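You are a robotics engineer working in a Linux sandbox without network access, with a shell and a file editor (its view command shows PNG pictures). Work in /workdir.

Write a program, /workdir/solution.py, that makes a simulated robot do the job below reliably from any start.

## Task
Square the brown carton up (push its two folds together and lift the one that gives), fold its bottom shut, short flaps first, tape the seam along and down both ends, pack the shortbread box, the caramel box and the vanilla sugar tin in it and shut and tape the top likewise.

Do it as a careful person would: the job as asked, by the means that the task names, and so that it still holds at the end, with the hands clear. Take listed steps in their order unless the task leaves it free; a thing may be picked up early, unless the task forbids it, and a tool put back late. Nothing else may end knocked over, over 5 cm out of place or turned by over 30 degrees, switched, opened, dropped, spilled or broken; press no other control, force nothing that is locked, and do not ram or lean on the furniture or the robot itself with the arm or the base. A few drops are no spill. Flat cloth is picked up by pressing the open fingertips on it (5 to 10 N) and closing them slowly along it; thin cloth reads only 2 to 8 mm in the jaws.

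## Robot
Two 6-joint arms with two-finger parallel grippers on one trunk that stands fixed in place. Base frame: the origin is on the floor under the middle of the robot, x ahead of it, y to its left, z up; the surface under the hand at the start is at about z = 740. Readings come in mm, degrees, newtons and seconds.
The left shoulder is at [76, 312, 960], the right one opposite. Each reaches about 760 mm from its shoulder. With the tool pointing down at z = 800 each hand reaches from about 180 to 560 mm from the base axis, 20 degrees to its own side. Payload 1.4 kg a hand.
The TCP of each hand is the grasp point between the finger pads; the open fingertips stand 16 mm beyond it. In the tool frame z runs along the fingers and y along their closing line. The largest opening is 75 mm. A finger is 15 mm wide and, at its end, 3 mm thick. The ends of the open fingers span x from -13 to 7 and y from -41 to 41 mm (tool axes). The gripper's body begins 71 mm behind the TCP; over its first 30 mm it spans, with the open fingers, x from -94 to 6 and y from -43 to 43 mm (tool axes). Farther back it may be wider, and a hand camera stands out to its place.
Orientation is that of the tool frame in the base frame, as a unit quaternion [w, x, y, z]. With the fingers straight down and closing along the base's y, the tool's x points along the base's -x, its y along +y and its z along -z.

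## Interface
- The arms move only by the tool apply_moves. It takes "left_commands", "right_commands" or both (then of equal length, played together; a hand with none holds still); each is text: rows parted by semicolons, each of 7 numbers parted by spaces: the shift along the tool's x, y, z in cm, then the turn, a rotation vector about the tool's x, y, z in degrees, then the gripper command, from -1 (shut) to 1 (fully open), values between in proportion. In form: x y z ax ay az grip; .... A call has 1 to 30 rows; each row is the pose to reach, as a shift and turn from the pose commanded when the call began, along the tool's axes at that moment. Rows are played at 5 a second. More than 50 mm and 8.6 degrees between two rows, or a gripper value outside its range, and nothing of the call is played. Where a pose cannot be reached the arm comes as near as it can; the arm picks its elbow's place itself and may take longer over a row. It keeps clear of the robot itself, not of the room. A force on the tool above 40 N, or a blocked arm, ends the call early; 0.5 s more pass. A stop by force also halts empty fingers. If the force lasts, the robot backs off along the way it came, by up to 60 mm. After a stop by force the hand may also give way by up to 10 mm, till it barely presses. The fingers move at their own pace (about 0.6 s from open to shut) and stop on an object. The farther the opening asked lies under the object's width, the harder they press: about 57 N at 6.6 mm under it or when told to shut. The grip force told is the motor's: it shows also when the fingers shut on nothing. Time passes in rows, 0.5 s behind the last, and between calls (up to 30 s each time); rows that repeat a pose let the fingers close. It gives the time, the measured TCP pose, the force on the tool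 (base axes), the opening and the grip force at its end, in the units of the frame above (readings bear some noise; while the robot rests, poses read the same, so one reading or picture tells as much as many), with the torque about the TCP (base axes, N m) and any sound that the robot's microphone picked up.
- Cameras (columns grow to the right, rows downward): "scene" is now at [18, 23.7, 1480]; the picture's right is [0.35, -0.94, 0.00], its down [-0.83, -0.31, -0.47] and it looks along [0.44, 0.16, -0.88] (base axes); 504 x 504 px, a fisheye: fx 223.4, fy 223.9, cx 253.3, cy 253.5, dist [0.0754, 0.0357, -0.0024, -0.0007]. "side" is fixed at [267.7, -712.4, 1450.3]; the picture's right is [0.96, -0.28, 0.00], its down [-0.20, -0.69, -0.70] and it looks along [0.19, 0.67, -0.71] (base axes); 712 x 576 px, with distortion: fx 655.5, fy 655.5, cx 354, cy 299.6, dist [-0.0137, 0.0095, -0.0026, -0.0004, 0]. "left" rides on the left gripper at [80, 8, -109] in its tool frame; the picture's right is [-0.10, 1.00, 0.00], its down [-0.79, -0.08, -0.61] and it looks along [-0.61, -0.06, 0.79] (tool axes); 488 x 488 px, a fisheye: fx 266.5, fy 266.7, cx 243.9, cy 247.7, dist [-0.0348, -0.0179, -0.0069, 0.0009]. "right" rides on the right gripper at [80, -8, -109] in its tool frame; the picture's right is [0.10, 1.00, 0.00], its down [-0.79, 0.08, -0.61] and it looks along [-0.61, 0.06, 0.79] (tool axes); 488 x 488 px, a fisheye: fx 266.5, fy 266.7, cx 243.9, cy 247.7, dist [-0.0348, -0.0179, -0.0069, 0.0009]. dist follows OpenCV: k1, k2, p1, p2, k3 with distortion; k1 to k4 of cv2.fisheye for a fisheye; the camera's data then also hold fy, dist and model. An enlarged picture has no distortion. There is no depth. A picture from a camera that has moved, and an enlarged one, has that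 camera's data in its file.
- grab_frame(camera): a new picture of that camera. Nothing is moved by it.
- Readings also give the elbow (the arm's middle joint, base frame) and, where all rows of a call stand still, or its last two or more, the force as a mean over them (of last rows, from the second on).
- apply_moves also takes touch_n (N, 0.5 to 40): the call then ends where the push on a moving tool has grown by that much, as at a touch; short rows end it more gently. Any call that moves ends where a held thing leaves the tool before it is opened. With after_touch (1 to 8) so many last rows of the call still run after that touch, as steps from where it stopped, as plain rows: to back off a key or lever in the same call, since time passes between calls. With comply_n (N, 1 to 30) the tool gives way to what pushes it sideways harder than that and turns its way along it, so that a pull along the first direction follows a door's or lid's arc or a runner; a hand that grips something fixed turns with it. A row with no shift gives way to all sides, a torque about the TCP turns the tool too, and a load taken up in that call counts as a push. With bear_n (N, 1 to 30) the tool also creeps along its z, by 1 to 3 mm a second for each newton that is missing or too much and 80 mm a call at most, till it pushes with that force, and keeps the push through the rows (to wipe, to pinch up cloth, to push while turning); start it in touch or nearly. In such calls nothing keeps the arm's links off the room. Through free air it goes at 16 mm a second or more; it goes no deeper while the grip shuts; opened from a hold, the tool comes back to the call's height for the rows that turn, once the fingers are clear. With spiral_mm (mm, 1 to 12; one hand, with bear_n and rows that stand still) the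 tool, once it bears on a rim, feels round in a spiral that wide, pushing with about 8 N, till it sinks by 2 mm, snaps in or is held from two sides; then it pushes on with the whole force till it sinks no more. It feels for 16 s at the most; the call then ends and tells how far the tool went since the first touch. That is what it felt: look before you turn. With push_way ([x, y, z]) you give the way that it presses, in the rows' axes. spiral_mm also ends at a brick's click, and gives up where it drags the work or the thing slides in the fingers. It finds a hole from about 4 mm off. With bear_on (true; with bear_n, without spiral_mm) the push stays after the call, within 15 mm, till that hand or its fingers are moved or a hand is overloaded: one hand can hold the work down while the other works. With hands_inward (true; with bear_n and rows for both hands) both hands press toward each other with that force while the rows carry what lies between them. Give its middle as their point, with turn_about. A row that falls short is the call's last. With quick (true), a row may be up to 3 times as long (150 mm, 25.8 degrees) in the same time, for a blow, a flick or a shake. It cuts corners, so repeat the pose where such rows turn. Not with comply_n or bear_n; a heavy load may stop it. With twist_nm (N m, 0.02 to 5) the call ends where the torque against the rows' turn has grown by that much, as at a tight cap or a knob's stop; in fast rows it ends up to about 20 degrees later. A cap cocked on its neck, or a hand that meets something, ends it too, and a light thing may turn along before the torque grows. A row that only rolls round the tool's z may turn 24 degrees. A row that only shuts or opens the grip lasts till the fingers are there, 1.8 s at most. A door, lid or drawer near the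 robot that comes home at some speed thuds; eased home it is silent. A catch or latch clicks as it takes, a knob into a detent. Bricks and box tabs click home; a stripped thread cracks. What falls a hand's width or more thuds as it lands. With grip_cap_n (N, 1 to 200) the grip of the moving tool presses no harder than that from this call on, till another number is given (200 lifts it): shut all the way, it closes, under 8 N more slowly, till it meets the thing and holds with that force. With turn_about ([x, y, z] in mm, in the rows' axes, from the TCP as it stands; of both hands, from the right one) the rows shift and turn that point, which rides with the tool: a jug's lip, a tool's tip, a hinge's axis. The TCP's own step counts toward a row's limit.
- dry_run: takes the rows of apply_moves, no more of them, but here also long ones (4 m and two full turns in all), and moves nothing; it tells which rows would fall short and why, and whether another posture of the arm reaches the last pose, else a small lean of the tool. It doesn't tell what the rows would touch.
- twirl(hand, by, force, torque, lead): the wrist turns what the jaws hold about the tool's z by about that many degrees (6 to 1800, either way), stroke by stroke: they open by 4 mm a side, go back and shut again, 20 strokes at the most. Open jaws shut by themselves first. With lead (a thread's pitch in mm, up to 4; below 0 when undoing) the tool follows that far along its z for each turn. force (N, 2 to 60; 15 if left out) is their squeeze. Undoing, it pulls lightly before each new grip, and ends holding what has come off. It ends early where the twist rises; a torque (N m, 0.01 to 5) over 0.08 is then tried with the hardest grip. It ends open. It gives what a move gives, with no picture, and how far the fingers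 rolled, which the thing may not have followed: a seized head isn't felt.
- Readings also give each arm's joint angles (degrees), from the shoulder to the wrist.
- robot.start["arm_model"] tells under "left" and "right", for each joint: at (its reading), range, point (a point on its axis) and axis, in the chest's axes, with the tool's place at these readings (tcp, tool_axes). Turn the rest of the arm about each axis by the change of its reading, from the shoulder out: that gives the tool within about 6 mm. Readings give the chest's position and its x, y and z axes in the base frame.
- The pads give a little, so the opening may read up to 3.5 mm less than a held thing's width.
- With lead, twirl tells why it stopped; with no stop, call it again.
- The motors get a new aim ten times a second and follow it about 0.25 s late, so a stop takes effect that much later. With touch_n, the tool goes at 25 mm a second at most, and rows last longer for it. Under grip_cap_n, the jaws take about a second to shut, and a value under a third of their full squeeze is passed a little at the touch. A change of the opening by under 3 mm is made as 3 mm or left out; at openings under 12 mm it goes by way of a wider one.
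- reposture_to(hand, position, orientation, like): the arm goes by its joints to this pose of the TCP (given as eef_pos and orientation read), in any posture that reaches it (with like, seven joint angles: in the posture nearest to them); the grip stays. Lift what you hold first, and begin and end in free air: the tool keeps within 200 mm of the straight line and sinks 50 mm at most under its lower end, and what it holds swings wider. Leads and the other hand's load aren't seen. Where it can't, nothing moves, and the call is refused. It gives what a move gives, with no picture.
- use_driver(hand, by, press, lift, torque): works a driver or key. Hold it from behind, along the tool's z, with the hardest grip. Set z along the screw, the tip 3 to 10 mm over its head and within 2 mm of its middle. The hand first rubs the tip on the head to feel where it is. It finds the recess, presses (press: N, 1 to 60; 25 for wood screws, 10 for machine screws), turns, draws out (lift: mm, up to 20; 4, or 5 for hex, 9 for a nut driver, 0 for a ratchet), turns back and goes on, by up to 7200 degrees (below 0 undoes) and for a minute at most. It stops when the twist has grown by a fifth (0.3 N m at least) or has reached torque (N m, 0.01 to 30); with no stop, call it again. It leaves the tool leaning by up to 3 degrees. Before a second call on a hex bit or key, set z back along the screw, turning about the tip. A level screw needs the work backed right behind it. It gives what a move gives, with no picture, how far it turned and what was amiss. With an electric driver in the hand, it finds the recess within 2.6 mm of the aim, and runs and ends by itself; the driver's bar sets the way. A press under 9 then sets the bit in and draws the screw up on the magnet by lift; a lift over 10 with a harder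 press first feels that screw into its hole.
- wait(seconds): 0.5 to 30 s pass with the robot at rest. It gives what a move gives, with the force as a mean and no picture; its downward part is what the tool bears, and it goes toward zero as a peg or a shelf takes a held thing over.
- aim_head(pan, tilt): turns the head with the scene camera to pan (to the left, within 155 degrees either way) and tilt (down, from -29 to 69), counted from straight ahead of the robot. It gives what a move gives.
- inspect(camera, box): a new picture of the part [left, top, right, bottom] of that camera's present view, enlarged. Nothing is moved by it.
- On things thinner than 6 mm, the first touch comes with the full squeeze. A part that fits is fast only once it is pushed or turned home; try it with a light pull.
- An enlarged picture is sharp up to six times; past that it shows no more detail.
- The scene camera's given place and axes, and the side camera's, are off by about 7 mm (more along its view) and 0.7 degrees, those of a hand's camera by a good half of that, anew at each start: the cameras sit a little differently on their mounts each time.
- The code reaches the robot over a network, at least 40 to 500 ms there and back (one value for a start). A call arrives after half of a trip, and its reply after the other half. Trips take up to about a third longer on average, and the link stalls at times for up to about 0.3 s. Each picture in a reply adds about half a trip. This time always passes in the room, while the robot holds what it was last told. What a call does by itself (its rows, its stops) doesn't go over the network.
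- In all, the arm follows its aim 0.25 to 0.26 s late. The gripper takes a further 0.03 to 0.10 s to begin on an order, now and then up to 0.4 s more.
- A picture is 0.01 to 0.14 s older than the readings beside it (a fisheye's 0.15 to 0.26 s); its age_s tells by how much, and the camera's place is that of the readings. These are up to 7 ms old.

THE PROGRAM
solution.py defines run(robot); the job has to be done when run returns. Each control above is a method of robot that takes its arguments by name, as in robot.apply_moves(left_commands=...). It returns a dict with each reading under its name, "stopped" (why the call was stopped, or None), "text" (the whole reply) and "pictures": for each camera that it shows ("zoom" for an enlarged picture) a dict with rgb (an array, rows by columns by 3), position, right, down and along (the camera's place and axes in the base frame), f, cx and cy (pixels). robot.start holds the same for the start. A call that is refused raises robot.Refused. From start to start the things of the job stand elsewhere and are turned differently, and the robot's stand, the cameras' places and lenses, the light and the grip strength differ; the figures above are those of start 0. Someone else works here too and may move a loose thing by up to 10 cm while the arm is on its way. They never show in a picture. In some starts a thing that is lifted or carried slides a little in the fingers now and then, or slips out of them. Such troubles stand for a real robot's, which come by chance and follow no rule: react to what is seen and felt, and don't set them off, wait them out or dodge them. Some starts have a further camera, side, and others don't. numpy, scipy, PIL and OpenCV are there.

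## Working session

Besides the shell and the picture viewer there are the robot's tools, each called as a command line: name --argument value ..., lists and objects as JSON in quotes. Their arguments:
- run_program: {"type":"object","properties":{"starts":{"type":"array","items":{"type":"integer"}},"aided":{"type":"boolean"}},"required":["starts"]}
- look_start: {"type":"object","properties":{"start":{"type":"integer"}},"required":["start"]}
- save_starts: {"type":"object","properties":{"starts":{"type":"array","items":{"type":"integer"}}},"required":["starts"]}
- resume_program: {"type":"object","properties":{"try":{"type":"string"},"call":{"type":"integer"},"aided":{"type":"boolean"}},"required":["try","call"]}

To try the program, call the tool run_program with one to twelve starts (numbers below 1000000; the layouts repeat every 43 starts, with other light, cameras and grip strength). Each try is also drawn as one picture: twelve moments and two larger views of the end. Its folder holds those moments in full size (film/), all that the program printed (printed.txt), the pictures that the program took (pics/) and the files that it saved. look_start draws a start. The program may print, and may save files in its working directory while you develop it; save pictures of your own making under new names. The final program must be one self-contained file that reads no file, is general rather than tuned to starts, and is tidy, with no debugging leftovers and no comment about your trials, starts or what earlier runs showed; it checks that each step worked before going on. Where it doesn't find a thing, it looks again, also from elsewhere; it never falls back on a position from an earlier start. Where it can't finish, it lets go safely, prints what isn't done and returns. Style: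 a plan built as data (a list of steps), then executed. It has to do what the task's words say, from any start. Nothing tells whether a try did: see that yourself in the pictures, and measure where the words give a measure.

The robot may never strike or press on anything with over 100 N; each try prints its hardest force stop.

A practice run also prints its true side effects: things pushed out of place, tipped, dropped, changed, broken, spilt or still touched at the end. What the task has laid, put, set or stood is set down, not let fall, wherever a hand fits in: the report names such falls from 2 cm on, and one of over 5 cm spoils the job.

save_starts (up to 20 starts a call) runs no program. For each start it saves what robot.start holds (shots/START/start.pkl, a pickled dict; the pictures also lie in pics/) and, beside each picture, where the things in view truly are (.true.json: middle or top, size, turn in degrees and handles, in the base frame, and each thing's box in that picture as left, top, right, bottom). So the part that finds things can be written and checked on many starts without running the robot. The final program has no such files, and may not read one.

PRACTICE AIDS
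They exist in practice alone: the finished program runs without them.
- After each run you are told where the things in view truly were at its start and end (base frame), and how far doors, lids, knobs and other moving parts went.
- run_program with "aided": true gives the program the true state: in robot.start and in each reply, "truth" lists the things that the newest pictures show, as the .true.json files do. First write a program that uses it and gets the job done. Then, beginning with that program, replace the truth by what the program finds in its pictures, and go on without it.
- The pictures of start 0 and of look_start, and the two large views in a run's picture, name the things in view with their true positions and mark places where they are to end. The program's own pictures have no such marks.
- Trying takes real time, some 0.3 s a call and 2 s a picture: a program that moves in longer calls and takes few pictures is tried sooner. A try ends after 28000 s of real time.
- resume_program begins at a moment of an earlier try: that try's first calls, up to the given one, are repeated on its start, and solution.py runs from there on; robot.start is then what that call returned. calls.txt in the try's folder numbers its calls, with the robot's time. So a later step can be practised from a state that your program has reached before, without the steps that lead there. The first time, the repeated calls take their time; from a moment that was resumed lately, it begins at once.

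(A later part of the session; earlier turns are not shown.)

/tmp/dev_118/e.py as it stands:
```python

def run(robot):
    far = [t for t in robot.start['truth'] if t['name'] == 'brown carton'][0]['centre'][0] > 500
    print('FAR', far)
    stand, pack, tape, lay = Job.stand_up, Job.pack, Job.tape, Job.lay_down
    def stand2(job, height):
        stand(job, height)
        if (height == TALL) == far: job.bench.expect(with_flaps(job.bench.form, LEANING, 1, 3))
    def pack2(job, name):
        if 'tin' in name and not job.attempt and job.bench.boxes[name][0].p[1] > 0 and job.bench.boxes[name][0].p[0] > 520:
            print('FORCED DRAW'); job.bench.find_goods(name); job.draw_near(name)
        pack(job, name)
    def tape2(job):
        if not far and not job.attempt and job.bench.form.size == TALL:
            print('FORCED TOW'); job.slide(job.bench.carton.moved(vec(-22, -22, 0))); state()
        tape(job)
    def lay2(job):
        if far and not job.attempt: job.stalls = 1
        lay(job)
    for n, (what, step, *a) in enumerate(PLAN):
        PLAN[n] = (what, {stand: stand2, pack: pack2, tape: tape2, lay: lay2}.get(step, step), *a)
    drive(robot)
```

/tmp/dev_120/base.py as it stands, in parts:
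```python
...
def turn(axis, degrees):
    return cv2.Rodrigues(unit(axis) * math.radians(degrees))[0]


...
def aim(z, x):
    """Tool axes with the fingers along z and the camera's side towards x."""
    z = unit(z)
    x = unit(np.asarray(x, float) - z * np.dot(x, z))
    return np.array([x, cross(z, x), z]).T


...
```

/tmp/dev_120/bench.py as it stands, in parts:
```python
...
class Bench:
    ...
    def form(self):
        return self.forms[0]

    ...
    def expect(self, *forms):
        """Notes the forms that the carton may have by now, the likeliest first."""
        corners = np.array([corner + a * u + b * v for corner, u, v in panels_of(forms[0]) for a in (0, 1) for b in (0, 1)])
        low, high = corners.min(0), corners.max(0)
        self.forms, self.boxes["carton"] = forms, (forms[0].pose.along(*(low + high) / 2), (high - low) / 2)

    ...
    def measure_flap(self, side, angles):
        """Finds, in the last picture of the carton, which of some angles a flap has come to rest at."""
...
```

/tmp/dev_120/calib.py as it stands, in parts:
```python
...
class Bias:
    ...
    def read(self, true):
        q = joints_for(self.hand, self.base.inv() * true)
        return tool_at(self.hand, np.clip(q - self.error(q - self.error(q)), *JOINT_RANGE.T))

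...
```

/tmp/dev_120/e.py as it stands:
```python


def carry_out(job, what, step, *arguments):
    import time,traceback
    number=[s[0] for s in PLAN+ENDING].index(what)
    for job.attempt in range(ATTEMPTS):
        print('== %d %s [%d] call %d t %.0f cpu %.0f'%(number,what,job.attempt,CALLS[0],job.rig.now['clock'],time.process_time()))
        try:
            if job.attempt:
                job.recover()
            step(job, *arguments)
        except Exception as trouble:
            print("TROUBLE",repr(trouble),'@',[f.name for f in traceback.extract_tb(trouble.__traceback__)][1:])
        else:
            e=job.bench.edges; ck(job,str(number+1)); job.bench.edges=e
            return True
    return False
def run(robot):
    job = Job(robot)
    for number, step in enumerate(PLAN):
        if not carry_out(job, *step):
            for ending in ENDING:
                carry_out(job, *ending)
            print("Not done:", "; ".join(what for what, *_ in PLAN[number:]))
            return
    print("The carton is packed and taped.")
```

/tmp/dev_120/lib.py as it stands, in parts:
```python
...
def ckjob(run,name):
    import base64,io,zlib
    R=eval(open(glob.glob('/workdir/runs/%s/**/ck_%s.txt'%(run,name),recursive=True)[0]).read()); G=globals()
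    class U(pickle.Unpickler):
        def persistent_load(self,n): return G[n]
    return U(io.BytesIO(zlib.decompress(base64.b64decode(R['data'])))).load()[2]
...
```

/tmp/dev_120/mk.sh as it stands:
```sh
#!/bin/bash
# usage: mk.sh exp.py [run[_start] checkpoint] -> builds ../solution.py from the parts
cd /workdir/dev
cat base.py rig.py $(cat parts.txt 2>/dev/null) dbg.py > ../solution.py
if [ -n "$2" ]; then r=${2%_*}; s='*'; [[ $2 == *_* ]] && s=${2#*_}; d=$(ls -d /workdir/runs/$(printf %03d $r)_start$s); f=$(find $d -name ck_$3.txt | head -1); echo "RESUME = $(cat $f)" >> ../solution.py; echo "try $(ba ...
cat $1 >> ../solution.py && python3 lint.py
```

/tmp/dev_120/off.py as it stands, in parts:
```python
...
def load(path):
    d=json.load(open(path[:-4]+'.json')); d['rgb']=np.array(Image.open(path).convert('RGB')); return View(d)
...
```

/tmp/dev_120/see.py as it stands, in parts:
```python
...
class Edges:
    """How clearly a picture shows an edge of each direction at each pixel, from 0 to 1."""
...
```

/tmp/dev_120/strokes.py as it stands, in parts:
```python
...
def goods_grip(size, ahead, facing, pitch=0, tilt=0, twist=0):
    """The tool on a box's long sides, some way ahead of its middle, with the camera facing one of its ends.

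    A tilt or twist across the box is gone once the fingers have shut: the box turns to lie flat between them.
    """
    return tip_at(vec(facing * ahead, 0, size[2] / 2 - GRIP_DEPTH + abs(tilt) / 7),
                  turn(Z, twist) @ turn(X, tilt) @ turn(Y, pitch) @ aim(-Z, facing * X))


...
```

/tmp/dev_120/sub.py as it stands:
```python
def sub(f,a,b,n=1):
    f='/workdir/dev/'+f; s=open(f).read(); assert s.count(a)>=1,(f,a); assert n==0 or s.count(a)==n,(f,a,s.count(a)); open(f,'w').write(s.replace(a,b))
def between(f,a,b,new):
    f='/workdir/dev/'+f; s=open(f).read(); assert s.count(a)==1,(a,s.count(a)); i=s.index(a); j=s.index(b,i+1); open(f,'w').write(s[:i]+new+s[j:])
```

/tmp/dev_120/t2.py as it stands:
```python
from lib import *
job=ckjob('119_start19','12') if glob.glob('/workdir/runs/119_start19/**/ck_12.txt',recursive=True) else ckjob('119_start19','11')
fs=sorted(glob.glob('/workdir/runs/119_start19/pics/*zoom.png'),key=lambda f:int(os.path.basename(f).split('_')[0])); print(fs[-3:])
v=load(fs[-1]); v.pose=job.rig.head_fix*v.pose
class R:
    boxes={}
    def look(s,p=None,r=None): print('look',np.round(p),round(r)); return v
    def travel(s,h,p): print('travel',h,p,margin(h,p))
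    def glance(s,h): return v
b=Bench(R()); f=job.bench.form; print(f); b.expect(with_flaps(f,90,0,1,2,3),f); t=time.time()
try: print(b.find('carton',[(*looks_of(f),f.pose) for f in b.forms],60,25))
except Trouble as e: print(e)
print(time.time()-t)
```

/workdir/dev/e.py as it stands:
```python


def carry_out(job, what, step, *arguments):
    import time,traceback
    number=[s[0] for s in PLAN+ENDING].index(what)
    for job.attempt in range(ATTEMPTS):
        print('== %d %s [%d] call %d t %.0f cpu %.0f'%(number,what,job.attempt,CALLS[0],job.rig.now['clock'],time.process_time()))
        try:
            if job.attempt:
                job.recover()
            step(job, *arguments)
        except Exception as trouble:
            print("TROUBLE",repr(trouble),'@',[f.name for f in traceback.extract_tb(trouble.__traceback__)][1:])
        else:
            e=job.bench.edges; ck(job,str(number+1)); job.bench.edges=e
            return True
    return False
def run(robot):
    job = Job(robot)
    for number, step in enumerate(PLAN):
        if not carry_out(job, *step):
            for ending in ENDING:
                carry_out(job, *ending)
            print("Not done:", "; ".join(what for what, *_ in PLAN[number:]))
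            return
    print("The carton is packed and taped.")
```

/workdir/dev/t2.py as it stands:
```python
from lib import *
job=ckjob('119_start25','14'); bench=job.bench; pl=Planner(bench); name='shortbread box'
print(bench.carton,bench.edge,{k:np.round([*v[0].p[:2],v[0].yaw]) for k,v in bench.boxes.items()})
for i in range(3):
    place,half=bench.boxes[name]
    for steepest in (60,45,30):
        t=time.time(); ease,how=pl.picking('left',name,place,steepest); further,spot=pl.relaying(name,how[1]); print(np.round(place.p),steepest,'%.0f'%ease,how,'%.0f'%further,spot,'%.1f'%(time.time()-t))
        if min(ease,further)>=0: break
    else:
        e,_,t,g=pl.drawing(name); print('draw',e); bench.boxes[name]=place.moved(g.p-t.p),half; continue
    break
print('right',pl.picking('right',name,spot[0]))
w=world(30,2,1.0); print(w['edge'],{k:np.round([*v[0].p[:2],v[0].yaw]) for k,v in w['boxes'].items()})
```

```bash
cd /workdir/runs; nproc; ls | cut -d_ -f1 | uniq -c | awk '{printf "%s:%s ",$2,$1}' | cut -c200-1200; echo; python3 - <<'EOF'
import glob,os,time
for d in ['054_start0','054_start1','054_start13','054_start5','053_start*','055_start*','118_start28','118_start54','119_start25','115_start10','114_start3','110_start*','111_start*','112_start*','113_start*']:
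  for dd in glob.glob('/workdir/runs/'+d)[:2]:
    pics=[f for f in sorted(glob.glob(dd+'/pics/*.png'),key=lambda f:int(os.path.basename(f).split('_')[0])) if not os.path.basename(f).startswith('000')]
    calls=[l.split() for l in open(dd+'/calls.txt') if l.split()[-1] in('inspect','grab_frame')]
    if len(pics)<22 or len(calls)<22: continue
    m=[os.path.getmtime(f) for f in pics]
    print(os.path.basename(dd),len(pics),len(calls),'pic4..21: wall %.0f sim %.0f'%(m[21]-m[4],float(calls[21][1])-float(calls[4][1])),'| all wall %.0f sim %.0f'%(m[-1]-m[0],float(calls[-1][1])-float(calls[0][1])))
EOF
```

```text
2
35:1 036:1 037:1 038:1 039:1 040:1 041:1 042:1 043:1 044:1 045:1 046:1 047:1 048:1 049:1 050:1 051:1 052:1 053:3 054:12 055:1 056:2 057:1 058:1 059:1 060:1 061:1 062:1 063:1 064:1 065:2 066:1 067:1 068:1 069:1 070:1 071:1 072:1 073:1 074:1 075:1 076:1 077:1 078:1 079:1 080:1 081:1 082:1 083:1 084:1 085:1 086:1 087:1 088:1 089:1 090:1 091:1 092:2 093:1 094:1 095:1 096:1 097:1 098:1 099:1 100:1 101:1 102:1 103:1 104:1 105:1 106:1 107:1 108:1 109:1 110:4 111:4 112:1 113:1 114:4 115:4 116:4 118:4 119:4 

054_start0 26 26 pic4..21: wall 0 sim 83 | all wall 0 sim 102
054_start1 26 26 pic4..21: wall 0 sim 98 | all wall 0 sim 122
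054_start13 26 26 pic4..21: wall 0 sim 96 | all wall 0 sim 119
054_start5 26 26 pic4..21: wall 0 sim 87 | all wall 0 sim 107
053_start3 53 53 pic4..21: wall 0 sim 57 | all wall 0 sim 239
053_start10 53 53 pic4..21: wall 0 sim 57 | all wall 0 sim 237
055_start2 32 32 pic4..21: wall 0 sim 106 | all wall 0 sim 155
118_start28 127 127 pic4..21: wall 0 sim 95 | all wall 0 sim 1639
118_start54 157 157 pic4..21: wall 0 sim 96 | all wall 0 sim 1837
119_start25 105 105 pic4..21: wall 0 sim 105 | all wall 0 sim 1105
115_start10 115 115 pic4..21: wall 0 sim 91 | all wall 0 sim 1416
114_start3 124 124 pic4..21: wall 0 sim 92 | all wall 0 sim 1458
110_start14 86 86 pic4..21: wall 0 sim 95 | all wall 0 sim 866
110_start0 126 126 pic4..21: wall 0 sim 91 | all wall 0 sim 1499
111_start2 120 120 pic4..21: wall 0 sim 95 | all wall 0 sim 1255
111_start9 70 70 pic4..21: wall 0 sim 89 | all wall 0 sim 525
```

```bash
cd /workdir/runs; for d in 05[0-9]_* 06[0-5]_* 11[0-9]_*; do b=$(stat -c %W $d); m=$(stat -c %Y $d); echo "$d wall $((m-b)) $(tail -1 $d/calls.txt | cut -d' ' -f1,2) pics $(ls $d/pics/*.png 2>/dev/null| wc -l) $(grep -c RESUME $d/solution.py 2>/dev/null)"; done | awk '{printf "%s | ", $0; if (NR%3==0) print ""}'; ls 118_start28; ps aux --sort=-%cpu | head -5 | cut -c1-150
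```

```text
050_start14 wall 85 171 375.0 pics 7 3 | 051_start14 wall 302 88 245.1 pics 5 3 | 052_start8 wall 30 13 16.6 pics 9 2 | 
053_start10 wall 345 154 249.3 pics 57 2 | 053_start14 wall 347 154 263.9 pics 57 2 | 053_start3 wall 337 154 251.8 pics 57 2 | 
054_start0 wall 311 82 128.5 pics 30 2 | 054_start1 wall 286 82 153.0 pics 30 2 | 054_start13 wall 253 82 146.6 pics 30 2 | 
054_start14 wall 275 82 136.5 pics 30 2 | 054_start16 wall 328 82 132.0 pics 30 2 | 054_start19 wall 63 9 12.8 pics 10 2 | 
054_start2 wall 275 82 134.8 pics 30 2 | 054_start4 wall 217 78 115.5 pics 30 2 | 054_start5 wall 250 82 135.7 pics 30 2 | 
054_start6 wall 356 82 155.5 pics 30 2 | 054_start7 wall 237 82 131.4 pics 30 2 | 054_start9 wall 266 82 129.4 pics 30 2 | 
055_start2 wall 301 87 187.9 pics 36 2 | 056_start13 wall 10  pics 4 2 | 056_start2 wall 10  pics 4 2 | 
057_start2 wall 459 86 209.0 pics 38 2 | 058_start2 wall 464 121 334.6 pics 13 3 | 059_start2 wall 123 100 233.4 pics 5 3 | 
060_start2 wall 246 127 315.8 pics 8 3 | 061_start2 wall 161 133 307.0 pics 1 3 | 062_start2 wall 94 122 289.8 pics 3 3 | 
063_start2 wall 226 151 363.5 pics 13 3 | 064_start2 wall 187 158 380.3 pics 13 3 | 065_start0 wall 629 134 339.8 pics 49 2 | 
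065_start2 wall 473 108 243.2 pics 42 2 | 110_start0 wall 2593 528 1507.4 pics 130 2 | 110_start14 wall 1337 287 881.1 pics 90 2 | 
110_start2 wall 1492 315 904.0 pics 91 2 | 110_start4 wall 1440 310 874.2 pics 84 2 | 111_start13 wall 3012 712 2017.2 pics 166 2 | 
111_start14 wall 2239 574 1458.6 pics 131 2 | 111_start2 wall 1821 470 1263.0 pics 124 2 | 111_start9 wall 779 226 535.8 pics 74 2 | 
112_start9 wall 473 162 341.0 pics 13 3 | 113_start9 wall 84 148 319.1 pics 3 3 | 114_start2 wall 1487 382 1012.8 pics 104 2 | 
114_start3 wall 2106 543 1468.0 pics 128 2 | 114_start8 wall 2091 551 1439.5 pics 130 2 | 114_start9 wall 2400 579 1601.1 pics 125 2 | 
115_start10 wall 2237 509 1424.7 pics 119 2 | 115_start17 wall 2594 577 1691.0 pics 136 2 | 115_start45 wall 3676 844 2522.9 pics 195 2 | 
115_start52 wall 1577 406 1017.0 pics 108 2 | 116_start11 wall 1014 256 621.1 pics 72 2 | 116_start12 wall 2248 581 1526.8 pics 124 2 | 
116_start18 wall 2397 535 1577.5 pics 124 2 | 116_start95 wall 2310 545 1492.8 pics 130 2 | 118_start15 wall 2690 598 1648.5 pics 140 2 | 
118_start22 wall 2557 636 1640.1 pics 151 2 | 118_start28 wall 2706 568 1648.9 pics 131 2 | 118_start54 wall 2918 658 1844.8 pics 161 2 | 
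119_start19 wall 2643 649 1792.1 pics 160 2 | 119_start22 wall 1297 390 958.6 pics 127 2 | 119_start25 wall 1616 395 1114.0 pics 109 2 | 
119_start26 wall 898 263 641.2 pics 87 2 | calls.txt
ck_1.txt
ck_10.txt
ck_11.txt
ck_12.txt
ck_13.txt
ck_14.txt
ck_15.txt
ck_16.txt
ck_17.txt
ck_18.txt
ck_19.txt
ck_2.txt
ck_20.txt
ck_21.txt
ck_22.txt
ck_23.txt
ck_24.txt
ck_25.txt
ck_26.txt
ck_3.txt
ck_4.txt
ck_5.txt
ck_6.txt
ck_7.txt
ck_8.txt
ck_9.txt
film
film.png
pics
printed.txt
solution.py
USER       PID %CPU %MEM    VSZ   RSS TTY      STAT START   TIME COMMAND
root     18050  0.3  0.0      0     0 ?        I    04:48   0:44 [kdamond.0]tail: cannot open '056_start13/calls.txt' for reading: No such file or directory
tail: cannot open '056_start2/calls.txt' for reading: No such file or directory
```

```bash
cd /workdir/dev; pkill -f fake.py; cat > ed.py <<'EOF'
from sub import *
sub('strokes.py','turn(Y, pitch) @ aim(-Z, facing * X))','turn(Y, facing * pitch) @ aim(-Z, facing * X))')
EOF
python3 ed.py; python3 t2.py | cut -c1-200; (NP=1 timeout 100 python3 fake.py 0 2 30 | uniq -c | cut -c1-200) &
cat > t3.py <<'EOF'
from lib import *
import re
for run in sorted(r for r in os.listdir('/workdir/runs') if r[:3] in('115','116','118','119')):
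    d='/workdir/runs/'+run; L=open(d+'/printed.txt').read().split('\n')
    calls=[int(l.split()[0]) for l in open(d+'/calls.txt') if l.split()[-1] in('inspect','grab_frame')]
    pics=[f for f in sorted(glob.glob(d+'/pics/*.png'),key=lambda f:int(os.path.basename(f).split('_')[0])) if not os.path.basename(f).startswith('000')]
    if len(calls)!=len(pics): continue
    for step in (5,14):
        I=[i for i,l in enumerate(L) if l.startswith('== %d '%step)]
        if not I: continue
        i=I[0]; c=int(re.search(r'call (\d+)',L[i])[1]); k=max(j for j,x in enumerate(calls) if x<=c)
        job=ckjob(run,str(step)); b=job.bench; v=load(pics[k]); v.pose=job.rig.head_fix*v.pose; b.edges=Edges(v); old=b.form.flaps
        b.expect(b.form._replace(flaps=(0,0,0,-8)))
        for s in range(4): b.measure_flap(s,range(-30,16,2))
        st=next((l for l in L[i:] if '<>' in l),''); T=dict(re.findall(r'(\w\w)=(-?\d+)',st))
        print(run,step,old,b.form.flaps,[T.get(n,0) for n in (['lb','fb','rb','bb'] if step<12 else ['lt','bt','rt','ft'])])
EOF
python3 t3.py; wait
```

```text
[416.0 -242.7 844.0 | x 0.17 0.99 0.00 | z 0.00 0.00 1.00] 300.0 {'leaflet': array([ 819., -263.,    2.]), 'shortbread box': array([627., 171., -63.]), 'caramel box': array([533., 121., -59.]), 'vanil
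[627. 171. 769.] 60 15 (-1, 45, 0, 0) 11 ([370.0 0.0 760.0 | x -0.50 0.87 0.00 | z 0.00 0.00 1.00], 1) 0.1
right (np.float64(12.85798720931372), (1,))
338.0 {'leaflet': array([ 800., -114.,   -7.]), 'shortbread box': array([552., 157.,  15.]), 'caramel box': array([523., 258.,  19.]), 'vanilla sugar tin': array([502., 362.,  24.]), 'goods board': ar
115_start10 5 (0, 2, 0, -4) (0, 0, 0, -4) ['132', 0, 0, '-4']
115_start10 14 (0, 2, 2, -6) (0, 2, 2, -6) ['124', 0, 0, '-6']
115_start17 5 (0, 0, 2, -2) (0, 0, 2, -2) ['132', 0, 0, '-2']
115_start17 14 (-2, -2, 4, 0) (-2, -2, 4, 0) ['124', 0, 0, '-5']
115_start45 5 (0, 0, 6, -10) (0, 0, 6, -8) ['131', 0, 0, '-11']
115_start45 14 (0, 0, 4, -2) (0, 0, 4, -2) [0, 0, 0, '-9']
115_start52 5 (0, 0, 2, 4) (0, -2, 4, 4) ['131', 0, 0, 0]
116_start11 5 (0, 0, 2, 0) (0, 0, 2, 0) ['133', 0, 0, 0]
116_start12 5 (2, -2, 2, -8) (2, -2, 2, -8) ['76', 0, 0, '-11']
116_start18 5 (0, 0, 0, -8) (0, 0, 0, -8) ['133', 0, 0, '-9']
116_start18 14 (0, 2, 0, -6) (0, 2, 0, -6) ['126', 0, 0, '-9']
116_start95 5 (2, -2, 4, -4) (2, -2, 4, -4) ['135', 0, 0, '-8']
116_start95 14 (0, 0, 4, 2) (0, 0, 4, 2) [0, 0, 0, 0]
118_start15 5 (0, 0, 2, -4) (0, 0, 4, -4) ['129', 0, 0, '-8']
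118_start15 14 (2, -2, 2, 0) (2, -2, 2, -2) [0, 0, 0, '-4']
118_start22 5 (2, 0, 2, -4) (2, 2, 2, -4) ['132', 0, 0, '-4']
118_start22 14 (-2, 6, 4, -4) (-2, 6, 4, -4) ['2', '3', 0, '-7']
118_start28 5 (-2, 0, 2, 2) (0, -2, 2, 2) ['77', 0, 0, 0]
118_start28 14 (0, 0, 4, -2) (0, 0, 4, -2) ['125', 0, 0, '-7']
118_start54 5 (2, 0, 2, 2) (2, 0, 4, 0) ['128', 0, 0, 0]
118_start54 14 (-4, 0, 8, -2) (-4, 0, 8, -2) ['126', 0, 0, '-6']
119_start19 5 (0, 0, 0, -4) (0, 0, 0, -4) ['133', 0, 0, '-4']
119_start19 14 (0, 5, 2, 5) (-2, 0, 2, -4) [0, 0, 0, '-8']
119_start22 5 (2, 0, 2, -2) (2, 0, 2, -2) ['134', 0, 0, '-3']
119_start25 5 (-2, 5, 2, 5) (-2, -2, 2, 2) [0, '-5', 0, 0]
119_start25 14 (0, 0, 0, -8) (0, 0, 0, -8) [0, 0, 0, '-7']
119_start26 5 (0, 5, 2, 5) (0, 0, 2, 2) [0, '-6', 0, 0]
      1 30 motion 1126 s; cpu 2:1 3:0 4:2 5:0 6:0 7:0 8:0 9:1 10:1 11:1 12:4s 13:3 14:1 15:2 16:2 17:0 18:0 19:0 20:0 21:2s 22:0 23:1 24:0 25:0
```

```bash
cd /workdir/dev; pkill -f fake.py; ./mk.sh e.py; rm -rf /tmp/dev_120; cp -r /workdir/dev /tmp/dev_120
```

```text
built
```

run_program --starts '[31,32,33,34,35,36,37,38,39,40,41,42]' --aided false

```text
start 31: the program ran to its end; ended at 232 s after 125 calls; force stops 0; side effects: none; picture: runs/120_start31/film.png
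truly, at the start (base frame, mm): brown carton middle [551.0, -210.0, 742.0], turned -78.0 degrees; shortbread box middle [442.0, 228.0, 769.0], turned -176.0 degrees; brown carton inside top [507.0, -219.0, 818.0], turned -78.0 degrees; caramel box middle [452.0, 123.0, 766.0], turned -172.0 degrees; vanilla sugar tin middle [451.0, 17.0, 768.0], turned -168.0 degrees; brown carton left bottom flap middle [461.0, -193.0, 748.0], turned to 0.0 degrees (shut 90.0, open 0.0); brown carton front bottom flap middle [464.0, -228.0, 742.0], turned to 0.0 degrees (shut 90.0, open 0.0); brown carton back bottom flap middle [494.0, -375.0, 751.0], turned to 0.0 degrees (shut 90.0, open 0.0); brown carton left wall middle [544.0, -176.0, 748.0], turned to 2.0 degrees (shut 90.0, open 0.0); brown carton right bottom flap middle [505.0, -408.0, 744.0], turned to -0.0 degrees (shut 90.0, open 0.0); brown carton back wall middle [581.0, -357.0, 751.0], turned to 178.0 degrees (shut 90.0, open 0.0); brown carton right wall middle [588.0, -391.0, 744.0], turned to 2.0 degrees (shut 90.0, open 0.0); brown carton left top flap middle [627.0, -158.0, 748.0], turned to 0.0 degrees (shut 90.0, open 0.0); sweets board middle [452.0, 123.0, 744.0], turned -172.0 degrees; brown carton front top flap middle [638.0, -192.0, 742.0], turned to 0.0 degrees (shut 90.0, open 0.0); brown carton back top flap middle [668.0, -339.0, 751.0], turned to 0.0 degrees (shut 90.0, open 0.0)
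truly, at the end (base frame, mm): brown carton middle [551.0, -210.0, 742.0], turned -78.0 degrees; shortbread box middle [442.0, 228.0, 769.0], turned -176.0 degrees; brown carton inside top [507.0, -219.0, 818.0], turned -78.0 degrees; caramel box middle [452.0, 123.0, 766.0], turned -172.0 degrees; vanilla sugar tin middle [451.0, 17.0, 768.0], turned -168.0 degrees; red tape gun middle [513.0, -667.0, 778.0], turned 11.0 degrees; brown carton right bottom flap middle [505.0, -408.0, 744.0], turned to -0.0 degrees (shut 90.0, open 0.0); brown carton back bottom flap middle [494.0, -375.0, 751.0], turned to 0.0 degrees (shut 90.0, open 0.0); tape board middle [525.0, -668.0, 744.0], turned -84.0 degrees
truly, parts that move: brown carton left bottom flap turns from 90 (shut) to 0 (open) degrees: 0 at the start, 0 to 0 on the way, 0 at the end; brown carton front bottom flap turns from 90 (shut) to 0 (open) degrees: 0 at the start, 0 to 0 on the way, 0 at the end; brown carton back bottom flap turns from 90 (shut) to 0 (open) degrees: 0 at the start, 0 to 0 on the way, 0 at the end; brown carton left wall turns from 90 (shut) to 0 (open) degrees: 2 at the start, 2 to 2 on the way, 2 at the end; brown carton right bottom flap turns from 90 (shut) to 0 (open) degrees: -0 at the start, -0 to -0 on the way, -0 at the end; brown carton back wall turns from 90 (shut) to 0 (open) degrees: 178 at the start, 178 to 178 on the way, 178 at the end; brown carton right wall turns from 90 (shut) to 0 (open) degrees: 2 at the start, 2 to 2 on the way, 2 at the end; brown carton left top flap turns from 90 (shut) to 0 (open) degrees: 0 at the start, 0 to 0 on the way, 0 at the end
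n squeezing ('-50', (0, 8))
  plan squeezing ('-50', (0, 8))
  plan squeezing ('-50', (0, 8))
  plan squeezing ('-50', (0, 8))
  plan squeezing ('-50', (0, 8))
  plan squeezing ('-50', (0, 8))
  plan squeezing ('-50', (0, 8))
  plan squeezing ('-50', (0, 8))
  plan squeezing ('-50', (0, 8))
  plan squeezing ('-50', (0, 8))
  plan squeezing ('-50', (0, 8))
  plan squeezing ('-50', (0, 8))
  plan squeezing ('-50', (0, 8))
  plan squeezing ('-50', (0, 8))
  plan squeezing ('-50', (0, 8))
  plan squeezing ('-50', (0, 8))
  plan squeezing ('-50', (0, 8))
  plan squeezing ('-50', (0, 8))
  plan squeezing ('-50', (0, 8))
  plan squeezing ('-50', (0, 8))
  plan squeezing ('-50', (0, 8))
  plan squeezing ('-50', (0, 8))
  plan squeezing ('-50', (0, 8))
  plan squeezing ('-50', (0, 8))
  plan squeezing ('-50', (0, 8))
  plan squeezing ('-50', (0, 8))
  plan squeezing ('-50', (0, 8))
  plan squeezing ('-50', (0, 8))
  plan squeezing ('-50', (0, 8))
  plan squeezing ('-50', (0, 8))
  plan squeezing ('-50', (0, 8))
  plan squeezing ('-50', (0, 8))
  plan squeezing ('-50', (0, 8))
  plan squeezing ('1', (-25, 14))
  plan overturning ('13', (0, 0, 25))
  plan squeezing ('7', (-25, 14))
  plan overturning ('6', (65, -25, 15))
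  plan squeezing ('-0', (-25, 14))
  plan squeezing ('-50', (0, 8))
  plan squeezing ('-50', (0, 8))
  plan squeezing ('15', (-25, 14))
  plan overturning ('15', (35, 0, 25))
  plan squeezing ('-50', (0, 8))
TROUBLE Trouble("out of the left arm's reach") @ ['squeeze', 'make_room', 'approach', 'go_there', 'travel']
== 26 let go [0] call 120 t 220 cpu 34
  see carton (554 -212 12) sc 0.64 sk2 lying 
== 24 put the tape gun back [0] call 125 t 231 cpu 34
== 25 take the hands clear [0] call 125 t 231 cpu 34
Not done: push the carton's folds together; square the carton up; stand it bottom up; fold the bottom's left short flap; fold the bottom's right short flap; pinch the bottom's left short flap level; pinch the bottom's right short flap level; fold the bottom's near long flap; fold the bottom's far long flap; tape the bottom along and down both ends; roll it on to its side; stand it on its bottom; pack the shortbread box; pack the caramel box; pack the vanilla sugar tin; fold the top's left short flap; fold the top's right short flap; pinch the top's left short flap level; pinch the top's right short flap level; fold the top's near long flap; fold the top's far long flap; tape the top along and down both ends; put the tape gun back; take the hands clear

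start 32: the program ran to its end; ended at 2023 s after 730 calls; force stops 0; side effects: none; picture: runs/120_start32/film.png
truly, at the start (base frame, mm): brown carton middle [377.0, -51.0, 742.0], turned -101.0 degrees; shortbread box middle [303.0, 212.0, 769.0], turned -89.0 degrees; brown carton inside top [334.0, -43.0, 818.0], turned -101.0 degrees; caramel box middle [408.0, 217.0, 766.0], turned -85.0 degrees; vanilla sugar tin middle [514.0, 211.0, 768.0], turned -81.0 degrees; brown carton front bottom flap middle [290.0, -34.0, 742.0], turned to 0.0 degrees (shut 90.0, open 0.0); brown carton left bottom flap middle [301.0, -1.0, 748.0], turned to 0.0 degrees (shut 90.0, open 0.0); brown carton left wall middle [384.0, -17.0, 748.0], turned to 2.0 degrees (shut 90.0, open 0.0); brown carton back bottom flap middle [262.0, -182.0, 751.0], turned to 0.0 degrees (shut 90.0, open 0.0); brown carton back wall middle [349.0, -198.0, 751.0], turned to 178.0 degrees (shut 90.0, open 0.0); brown carton right bottom flap middle [259.0, -217.0, 744.0], turned to -0.0 degrees (shut 90.0, open 0.0); brown carton right wall middle [343.0, -233.0, 744.0], turned to 2.0 degrees (shut 90.0, open 0.0); brown carton front top flap middle [465.0, -68.0, 742.0], turned to 0.0 degrees (shut 90.0, open 0.0); sweets board middle [408.0, 217.0, 744.0], turned -85.0 degrees; brown carton left top flap middle [467.0, -33.0, 748.0], turned to 0.0 degrees (shut 90.0, open 0.0); brown carton back top flap middle [436.0, -215.0, 751.0], turned to 0.0 degrees (shut 90.0, open 0.0)
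truly, at the end (base frame, mm): brown carton middle [452.0, -209.0, 866.0], turned -29.0 degrees; shortbread box middle [303.0, 212.0, 769.0], turned -89.0 degrees; brown carton inside top [489.0, -142.0, 911.0], turned -29.0 degrees; caramel box middle [408.0, 217.0, 766.0], turned -85.0 degrees; vanilla sugar tin middle [502.0, 239.0, 768.0], turned -80.0 degrees; red tape gun middle [444.0, -537.0, 778.0], turned 24.0 degrees; tape board middle [461.0, -530.0, 744.0], turned -70.0 degrees
truly, parts that move: brown carton front bottom flap turns from 90 (shut) to 0 (open) degrees: 0 at the start, -1.6 to 90.4 on the way, 90.3 at the end; brown carton left bottom flap turns from 90 (shut) to 0 (open) degrees: 0 at the start, 0 to 152.4 on the way, 92.1 at the end; brown carton left wall turns from 90 (shut) to 0 (open) degrees: 2 at the start, 2 to 132.9 on the way, 91.4 at the end; brown carton back bottom flap turns from 90 (shut) to 0 (open) degrees: 0 at the start, -29.1 to 90.5 on the way, 90.2 at the end; brown carton back wall turns from 90 (shut) to 0 (open) degrees: 178 at the start, 47.1 to 178 on the way, 88.6 at the end; brown carton right bottom flap turns from 90 (shut) to 0 (open) degrees: -0 at the start, -0 to 152.3 on the way, 91.6 at the end; brown carton right wall turns from 90 (shut) to 0 (open) degrees: 2 at the start, 2 to 132.9 on the way, 91.4 at the end; brown carton front top flap turns from 90 (shut) to 0 (open) degrees: 0 at the start, -7.3 to 6 on the way, 0.4 at the end
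ht'])
  see carton (496 -137 154) sc 0.42 sk90  
   tow lag ['(1 13 -0)', '(-18 7 0)']
tow     L(413 -60 920) F(1 0 8) R(474 -246 921) F(4 1 6) <> 
   tow lag ['(1 9 -0)', '(-5 6 0)']
tow     L(413 -56 920) F(1 -3 8) R(462 -245 921) F(3 -1 7) <> 
   tow lag ['(-1 5 -0)', '(-0 4 0)']
tow     L(415 -52 920) F(-0 -2 7) R(457 -243 921) F(5 -2 6) <> 
  see carton (447 -152 134) sc 0.37 sk90  
  plan taping ('15', (15, (50, 0), (0, 60, -62)))
  plan taping ('15', (15, (50, 0), (0, 60, -62)))
  see tape gun (395 -545 22) sc 0.77  
  see tape gun (399 -551 22) sc 0.71  
  plan taping ('15', (15, (50, 0), (0, 60, -62)))
  see carton (448 -152 134) sc 0.39 sk90  
hold    L(384 -86 918) F(-2 3 17) o25.2
 <> 
   at (93 -1 1)
    grip 0.79 moved (1 0)
   roll (-123, -5, 105, 5, 0) rr roller(-123 1 -10) slant 106 F(-3 1 -6)
    grip 0.77 moved (0 0)
   roll (-98, 19, 80, 0, 1) r roller(-98 3 17) slant 81 F(-1 -0 -3)
   roll (-55, 16, 80, 1, 7) rr roller(-45 3 14) slant 82 F(-1 -1 3)
    grip 0.77 moved (0 1)
   roll (95, 16, 38, 1, 7) rrrrrrrr roller(97 3 14) slant 39 F(-1 0 2)
    grip 0.78 moved (0 0)
   roll (123, 6, 38, 0, 2)  roller(126 4 -4) slant 39 F(-1 0 -6)
   roll (123, -58, 38, -7, 1)  roller(90 30 -53) slant 32 F(5 -1 -3)
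   roll (123, -58, 38, -9, 1)  roller(84 33 -45) slant 31 F(7 2 -0)
   ! 693 heard: snap
   roll (123, -58, 57, -5, 0) s roller(94 16 -54) slant 52 F(6 1 -3)
   roll (160, 40, 55, 0, 0)  roller(157 -1 40) slant 55 F(-1 0 -4)
    grip 0.74 moved (0 2)
  see carton (483 -139 151) sc 0.34 sk90  
   tape (0.09 0.10 0.14 0.15 0.18 0.19 0.23 0.28 0.34)
   tape (0.00 0.01 0.01)
TROUBLE Trouble('the tape does not run along the seam and down both ends') @ ['tape']
== 26 let go [0] call 706 t 1980 cpu 91
  see carton (490 -142 151) sc 0.40 sk90  
== 24 put the tape gun back [0] call 713 t 1991 cpu 92
  see tape gun (395 -549 22) sc 0.81  
  see tape gun (403 -552 22) sc 0.72  
    grip 0.19 moved (19 7)
  see tape gun (439 -531 24) sc 0.81  
== 25 take the hands clear [0] call 730 t 2022 cpu 93
Not done: tape the bottom along and down both ends; roll it on to its side; stand it on its bottom; pack the shortbread box; pack the caramel box; pack the vanilla sugar tin; fold the top's left short flap; fold the top's right short flap; pinch the top's left short flap level; pinch the top's right short flap level; fold the top's near long flap; fold the top's far long flap; tape the top along and down both ends; put the tape gun back; take the hands clear

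start 33: the program ran to its end; ended at 2967 s after 1147 calls; force stops 1, the hardest at 40 N; side effects: none; picture: runs/120_start33/film.png
truly, at the start (base frame, mm): brown carton middle [392.0, -155.0, 742.0], turned -69.0 degrees; shortbread box middle [556.0, 86.0, 769.0], turned 73.0 degrees; brown carton inside top [350.0, -171.0, 818.0], turned -69.0 degrees; caramel box middle [455.0, 114.0, 766.0], turned 77.0 degrees; vanilla sugar tin middle [356.0, 153.0, 768.0], turned 81.0 degrees; brown carton back bottom flap middle [362.0, -327.0, 751.0], turned to 0.0 degrees (shut 90.0, open 0.0); brown carton back wall middle [445.0, -295.0, 751.0], turned to 178.0 degrees (shut 90.0, open 0.0); brown carton right bottom flap middle [378.0, -358.0, 744.0], turned to -0.0 degrees (shut 90.0, open 0.0); brown carton front bottom flap middle [309.0, -187.0, 742.0], turned to 0.0 degrees (shut 90.0, open 0.0); brown carton right wall middle [458.0, -328.0, 744.0], turned to 2.0 degrees (shut 90.0, open 0.0); brown carton left bottom flap middle [300.0, -152.0, 748.0], turned to 0.0 degrees (shut 90.0, open 0.0); brown carton left wall middle [380.0, -122.0, 748.0], turned to 2.0 degrees (shut 90.0, open 0.0); brown carton back top flap middle [528.0, -264.0, 751.0], turned to 0.0 degrees (shut 90.0, open 0.0); brown carton right top flap middle [537.0, -298.0, 744.0], turned to -0.0 degrees (shut 90.0, open 0.0); brown carton front top flap middle [475.0, -124.0, 742.0], turned to 0.0 degrees (shut 90.0, open 0.0); brown carton left top flap middle [459.0, -92.0, 748.0], turned to 0.0 degrees (shut 90.0, open 0.0)
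truly, at the end (base frame, mm): brown carton middle [529.0, -106.0, 792.0], turned -52.0 degrees; brown carton inside top [468.0, -153.0, 748.0], turned -52.0 degrees; caramel box middle [497.0, -137.0, 765.0], turned -54.0 degrees; vanilla sugar tin middle [454.0, -162.0, 806.0], turned 36.0 degrees; red tape gun middle [435.0, -589.0, 778.0], turned 9.0 degrees; tape board middle [450.0, -589.0, 744.0], turned -85.0 degrees
truly, parts that move: brown carton back bottom flap turns from 90 (shut) to 0 (open) degrees: 0 at the start, -31.6 to 90.5 on the way, 90 at the end; brown carton back wall turns from 90 (shut) to 0 (open) degrees: 178 at the start, 46 to 178 on the way, 91.5 at the end; brown carton right bottom flap turns from 90 (shut) to 0 (open) degrees: -0 at the start, -0 to 153.5 on the way, 89.7 at the end; brown carton front bottom flap turns from 90 (shut) to 0 (open) degrees: 0 at the start, -1.5 to 90.5 on the way, 90 at the end; brown carton right wall turns from 90 (shut) to 0 (open) degrees: 2 at the start, 2 to 134 on the way, 88.5 at the end; brown carton left bottom flap turns from 90 (shut) to 0 (open) degrees: 0 at the start, 0 to 151.8 on the way, 89.7 at the end; brown carton left wall turns from 90 (shut) to 0 (open) degrees: 2 at the start, 2 to 134 on the way, 88.5 at the end; brown carton back top flap turns from 90 (shut) to 0 (open) degrees: 0 at the start, -7.2 to 90.4 on the way, 90.1 at the end
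'11', ('right', 15, 30, 22))
  see carton (467 -154 128) sc 0.38 sk90  
folded  R(467 -205 841) F(-1 -0 16) <> 
  see carton (467 -153 128) sc 0.37 sk90  
   rest (82, 52, 97, -4) 90 tip -41 -3 (-15 -7 -0)
 <> 
== 22 fold the top's far long flap [0] call 1071 t 2738 cpu 164
  plan taping ('6', (25, (50, 0), (0, 60, -55)))
  plan folding ('15', ('right', 60, 15, 22))
  plan sealing_place [465.0 -150.0 844.0 | x -0.64 0.77 0.00]
  plan taping ('6', (25, (50, 0), (0, 60, -55)))
  plan folding ('15', ('right', 60, 15, 22))
  plan folding ('15', ('right', 60, 15, 22))
  see carton (467 -153 128) sc 0.39 sk90  
folded  R(469 -103 842) F(-0 1 12) <> 
  see carton (468 -154 128) sc 0.46 sk90  
   rest (82, 52, 97, 54) 90 tip 39 -2 (8 4 -0)
 <> 
== 23 tape the top along and down both ends [0] call 1081 t 2791 cpu 169
  plan taping ('6', (5, (50, 0), (0, 60, -55)))
  plan sealing_place [465.0 -150.0 844.0 | x -0.64 0.77 0.00]
  plan taping ('6', (5, (50, 0), (0, 60, -55)))
  plan taping ('6', (5, (50, 0), (0, 60, -55)))
  see tape gun (409 -628 18) sc 0.62  
  see tape gun (409 -631 17) sc 0.73  
  plan taping ('6', (5, (50, 0), (0, 60, -55)))
  see carton (468 -154 128) sc 0.44 sk90  
hold    L(415 -89 845) F(-0 1 15) o25.1
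 <> 
   at (84 2 1)
    grip 0.75 moved (6 1)
   ! 1100 heard: rip, snap, rip, rip
   roll (-123, -5, 105, 5, 0) rsrr roller(-123 1 -11) slant 105 F(-5 0 -6)
    grip 0.75 moved (0 1)
   roll (-98, 19, 80, 0, 1)  roller(-97 2 15) slant 81 F(-1 -1 -3)
   roll (-55, 16, 80, 1, 7) rr roller(-47 4 12) slant 82 F(-0 1 2)
    grip 0.71 moved (1 1)
   roll (95, 16, 38, 1, 7) rrrrrrr roller(98 2 10) slant 39 F(-2 1 1)
    grip 0.72 moved (0 0)
   roll (123, 6, 38, 0, 2)  roller(122 6 -7) slant 38 F(-1 1 -3)
   ! 1116 heard: rip, rip, snap, rip
   roll (123, -58, 38, -7, 1) rrsr roller(114 9 -60) slant 37 F(7 -0 -2)
   ! 1117 heard: snap
   roll (123, -58, 57, -5, 0) s roller(118 0 -56) slant 55 F(8 0 -4)
   roll (160, 40, 55, 0, 0)  roller(158 -2 37) slant 55 F(-1 0 -5)
    grip 0.77 moved (0 0)
  see carton (467 -152 128) sc 0.46 sk90  
   tape (0.37 0.24 0.21 0.15 0.12 0.17 0.25 0.29 0.35)
   tape (0.37 0.24 0.21 0.15 0.12 0.17 0.25 0.29 0.35)
   tape (0.79 0.77 0.81)
== 24 put the tape gun back [0] call 1130 t 2937 cpu 176
  see tape gun (407 -631 17) sc 0.75  
  see tape gun (414 -631 17) sc 0.69  
    grip 0.18 moved (11 5)
  see tape gun (432 -586 9) sc 0.72  
== 25 take the hands clear [0] call 1147 t 2967 cpu 177
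The carton is packed and taped.

start 34: the program ran to its end; ended at 2015 s after 804 calls; force stops 0; side effects: none; picture: runs/120_start34/film.png
truly, at the start (base frame, mm): brown carton middle [367.0, -210.0, 742.0], turned -100.0 degrees; shortbread box middle [307.0, 24.0, 769.0], turned -36.0 degrees; brown carton inside top [323.0, -202.0, 818.0], turned -100.0 degrees; caramel box middle [366.0, 111.0, 766.0], turned -31.0 degrees; vanilla sugar tin middle [434.0, 193.0, 768.0], turned -27.0 degrees; brown carton front bottom flap middle [280.0, -195.0, 742.0], turned to 0.0 degrees (shut 90.0, open 0.0); brown carton left bottom flap middle [289.0, -161.0, 748.0], turned to 0.0 degrees (shut 90.0, open 0.0); brown carton left wall middle [373.0, -175.0, 748.0], turned to 2.0 degrees (shut 90.0, open 0.0); brown carton back bottom flap middle [255.0, -343.0, 751.0], turned to 0.0 degrees (shut 90.0, open 0.0); brown carton back wall middle [342.0, -358.0, 751.0], turned to 178.0 degrees (shut 90.0, open 0.0); sweets board middle [366.0, 111.0, 744.0], turned -31.0 degrees; brown carton left top flap middle [457.0, -189.0, 748.0], turned to 0.0 degrees (shut 90.0, open 0.0); brown carton front top flap middle [455.0, -225.0, 742.0], turned to 0.0 degrees (shut 90.0, open 0.0); brown carton right bottom flap middle [253.0, -378.0, 744.0], turned to -0.0 degrees (shut 90.0, open 0.0); brown carton right wall middle [336.0, -393.0, 744.0], turned to 2.0 degrees (shut 90.0, open 0.0); brown carton back top flap middle [430.0, -372.0, 751.0], turned to 0.0 degrees (shut 90.0, open 0.0)
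truly, at the end (base frame, mm): brown carton middle [533.0, -111.0, 792.0], turned -56.0 degrees; shortbread box middle [440.0, -186.0, 767.0], turned 124.0 degrees; brown carton inside top [469.0, -154.0, 748.0], turned -56.0 degrees; caramel box middle [495.0, -136.0, 765.0], turned -52.0 degrees; vanilla sugar tin middle [452.0, -159.0, 806.0], turned -143.0 degrees; red tape gun middle [383.0, -668.0, 778.0], turned 7.0 degrees; tape board middle [395.0, -667.0, 744.0], turned -88.0 degrees
truly, parts that move: brown carton front bottom flap turns from 90 (shut) to 0 (open) degrees: 0 at the start, -0.7 to 90.4 on the way, 90 at the end; brown carton left bottom flap turns from 90 (shut) to 0 (open) degrees: 0 at the start, 0 to 149.1 on the way, 89.7 at the end; brown carton left wall turns from 90 (shut) to 0 (open) degrees: 2 at the start, 2 to 131.4 on the way, 91.1 at the end; brown carton back bottom flap turns from 90 (shut) to 0 (open) degrees: 0 at the start, -28.7 to 90.4 on the way, 90 at the end; brown carton back wall turns from 90 (shut) to 0 (open) degrees: 178 at the start, 48.6 to 178 on the way, 88.9 at the end; brown carton left top flap turns from 90 (shut) to 0 (open) degrees: 0 at the start, 0 to 147.5 on the way, 89.4 at the end; brown carton front top flap turns from 90 (shut) to 0 (open) degrees: 0 at the start, -29.5 to 90.3 on the way, 53.1 at the end; brown carton right bottom flap turns from 90 (shut) to 0 (open) degrees: -0 at the start, -0 to 151.9 on the way, 89.7 at the end
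 | x -0.64 0.77 0.00]
  plan towing ('15', 64.0, ['right'])
  see carton (468 -152 124) sc 0.44 sk90  
   tow lag ['(-4 5 0)']
tow     R(503 -148 842) F(2 -4 13) o63.7 <> 
   tow lag ['(-4 4 -0)']
tow     R(503 -148 842) F(4 -6 14) o63.0 <> 
   tow lag ['(-4 3 -0)']
tow     R(503 -147 842) F(4 -6 15) o63.0 <> 
  see carton (468 -152 124) sc 0.46 sk90  
  plan taping ('-9', (15, (50, 0), (0, 72, -55)))
  plan sealing_place [465.0 -150.0 844.0 | x -0.64 0.77 0.00]
  plan towing ('15', 64.0, ['right'])
  see carton (468 -152 124) sc 0.44 sk90  
   tow lag ['(-4 4 -0)']
tow     R(503 -149 841) F(3 -4 14) o63.7 <> 
   tow lag ['(-4 3 -0)']
tow     R(503 -148 841) F(3 -6 16) o63.5 <> 
   tow lag ['(-3 2 -0)']
tow     R(502 -147 842) F(6 -7 16) o63.0 <> 
  see carton (468 -152 124) sc 0.46 sk90  
  plan taping ('-9', (15, (50, 0), (0, 72, -55)))
TROUBLE Trouble('the carton is out of reach') @ ['tape', 'shift']
== 23 tape the top along and down both ends [6] call 752 t 1902 cpu 120
  see carton (467 -152 124) sc 0.46 sk90  
  plan taping ('-7', (15, (50, 0), (180, 60, -55)))
  plan sealing_place [465.0 -150.0 844.0 | x -0.64 0.77 0.00]
  plan towing ('15', 64.0, ['right'])
  see carton (468 -152 124) sc 0.44 sk90  
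   tow lag ['(-3 3 -0)']
tow     R(502 -148 841) F(3 -4 14) o63.8 <> 
  see carton (468 -152 124) sc 0.47 sk90  
  plan taping ('-9', (15, (50, 0), (0, 72, -55)))
  plan sealing_place [465.0 -150.0 844.0 | x -0.64 0.77 0.00]
  plan towing ('15', 64.0, ['right'])
  see carton (468 -152 124) sc 0.44 sk90  
   tow lag ['(-3 4 0)']
tow     R(502 -149 841) F(2 -4 13) o63.8 <> 
  see carton (468 -152 124) sc 0.47 sk90  
  plan taping ('-8', (15, (50, 0), (180, 60, -55)))
  plan sealing_place [465.0 -150.0 844.0 | x -0.64 0.77 0.00]
  plan towing ('15', 64.0, ['right'])
  see carton (468 -152 124) sc 0.44 sk90  
   tow lag ['(-3 3 0)']
tow     R(502 -148 841) F(2 -4 15) o63.7 <> 
  see carton (468 -152 124) sc 0.46 sk90  
  plan taping ('-8', (15, (50, 0), (180, 60, -55)))
TROUBLE Trouble('the carton is out of reach') @ ['tape', 'shift']
== 26 let go [0] call 780 t 1975 cpu 131
  see carton (468 -152 124) sc 0.46 sk90  
== 24 put the tape gun back [0] call 787 t 1987 cpu 131
  see tape gun (359 -707 11) sc 0.82  
  see tape gun (369 -710 11) sc 0.61  
    grip 0.16 moved (1 7)
  see tape gun (382 -666 7) sc 0.81  
== 25 take the hands clear [0] call 804 t 2015 cpu 132
Not done: tape the top along and down both ends; put the tape gun back; take the hands clear

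start 35: the program ran to its end; ended at 1733 s after 629 calls; force stops 0; side effects: none; picture: runs/120_start35/film.png
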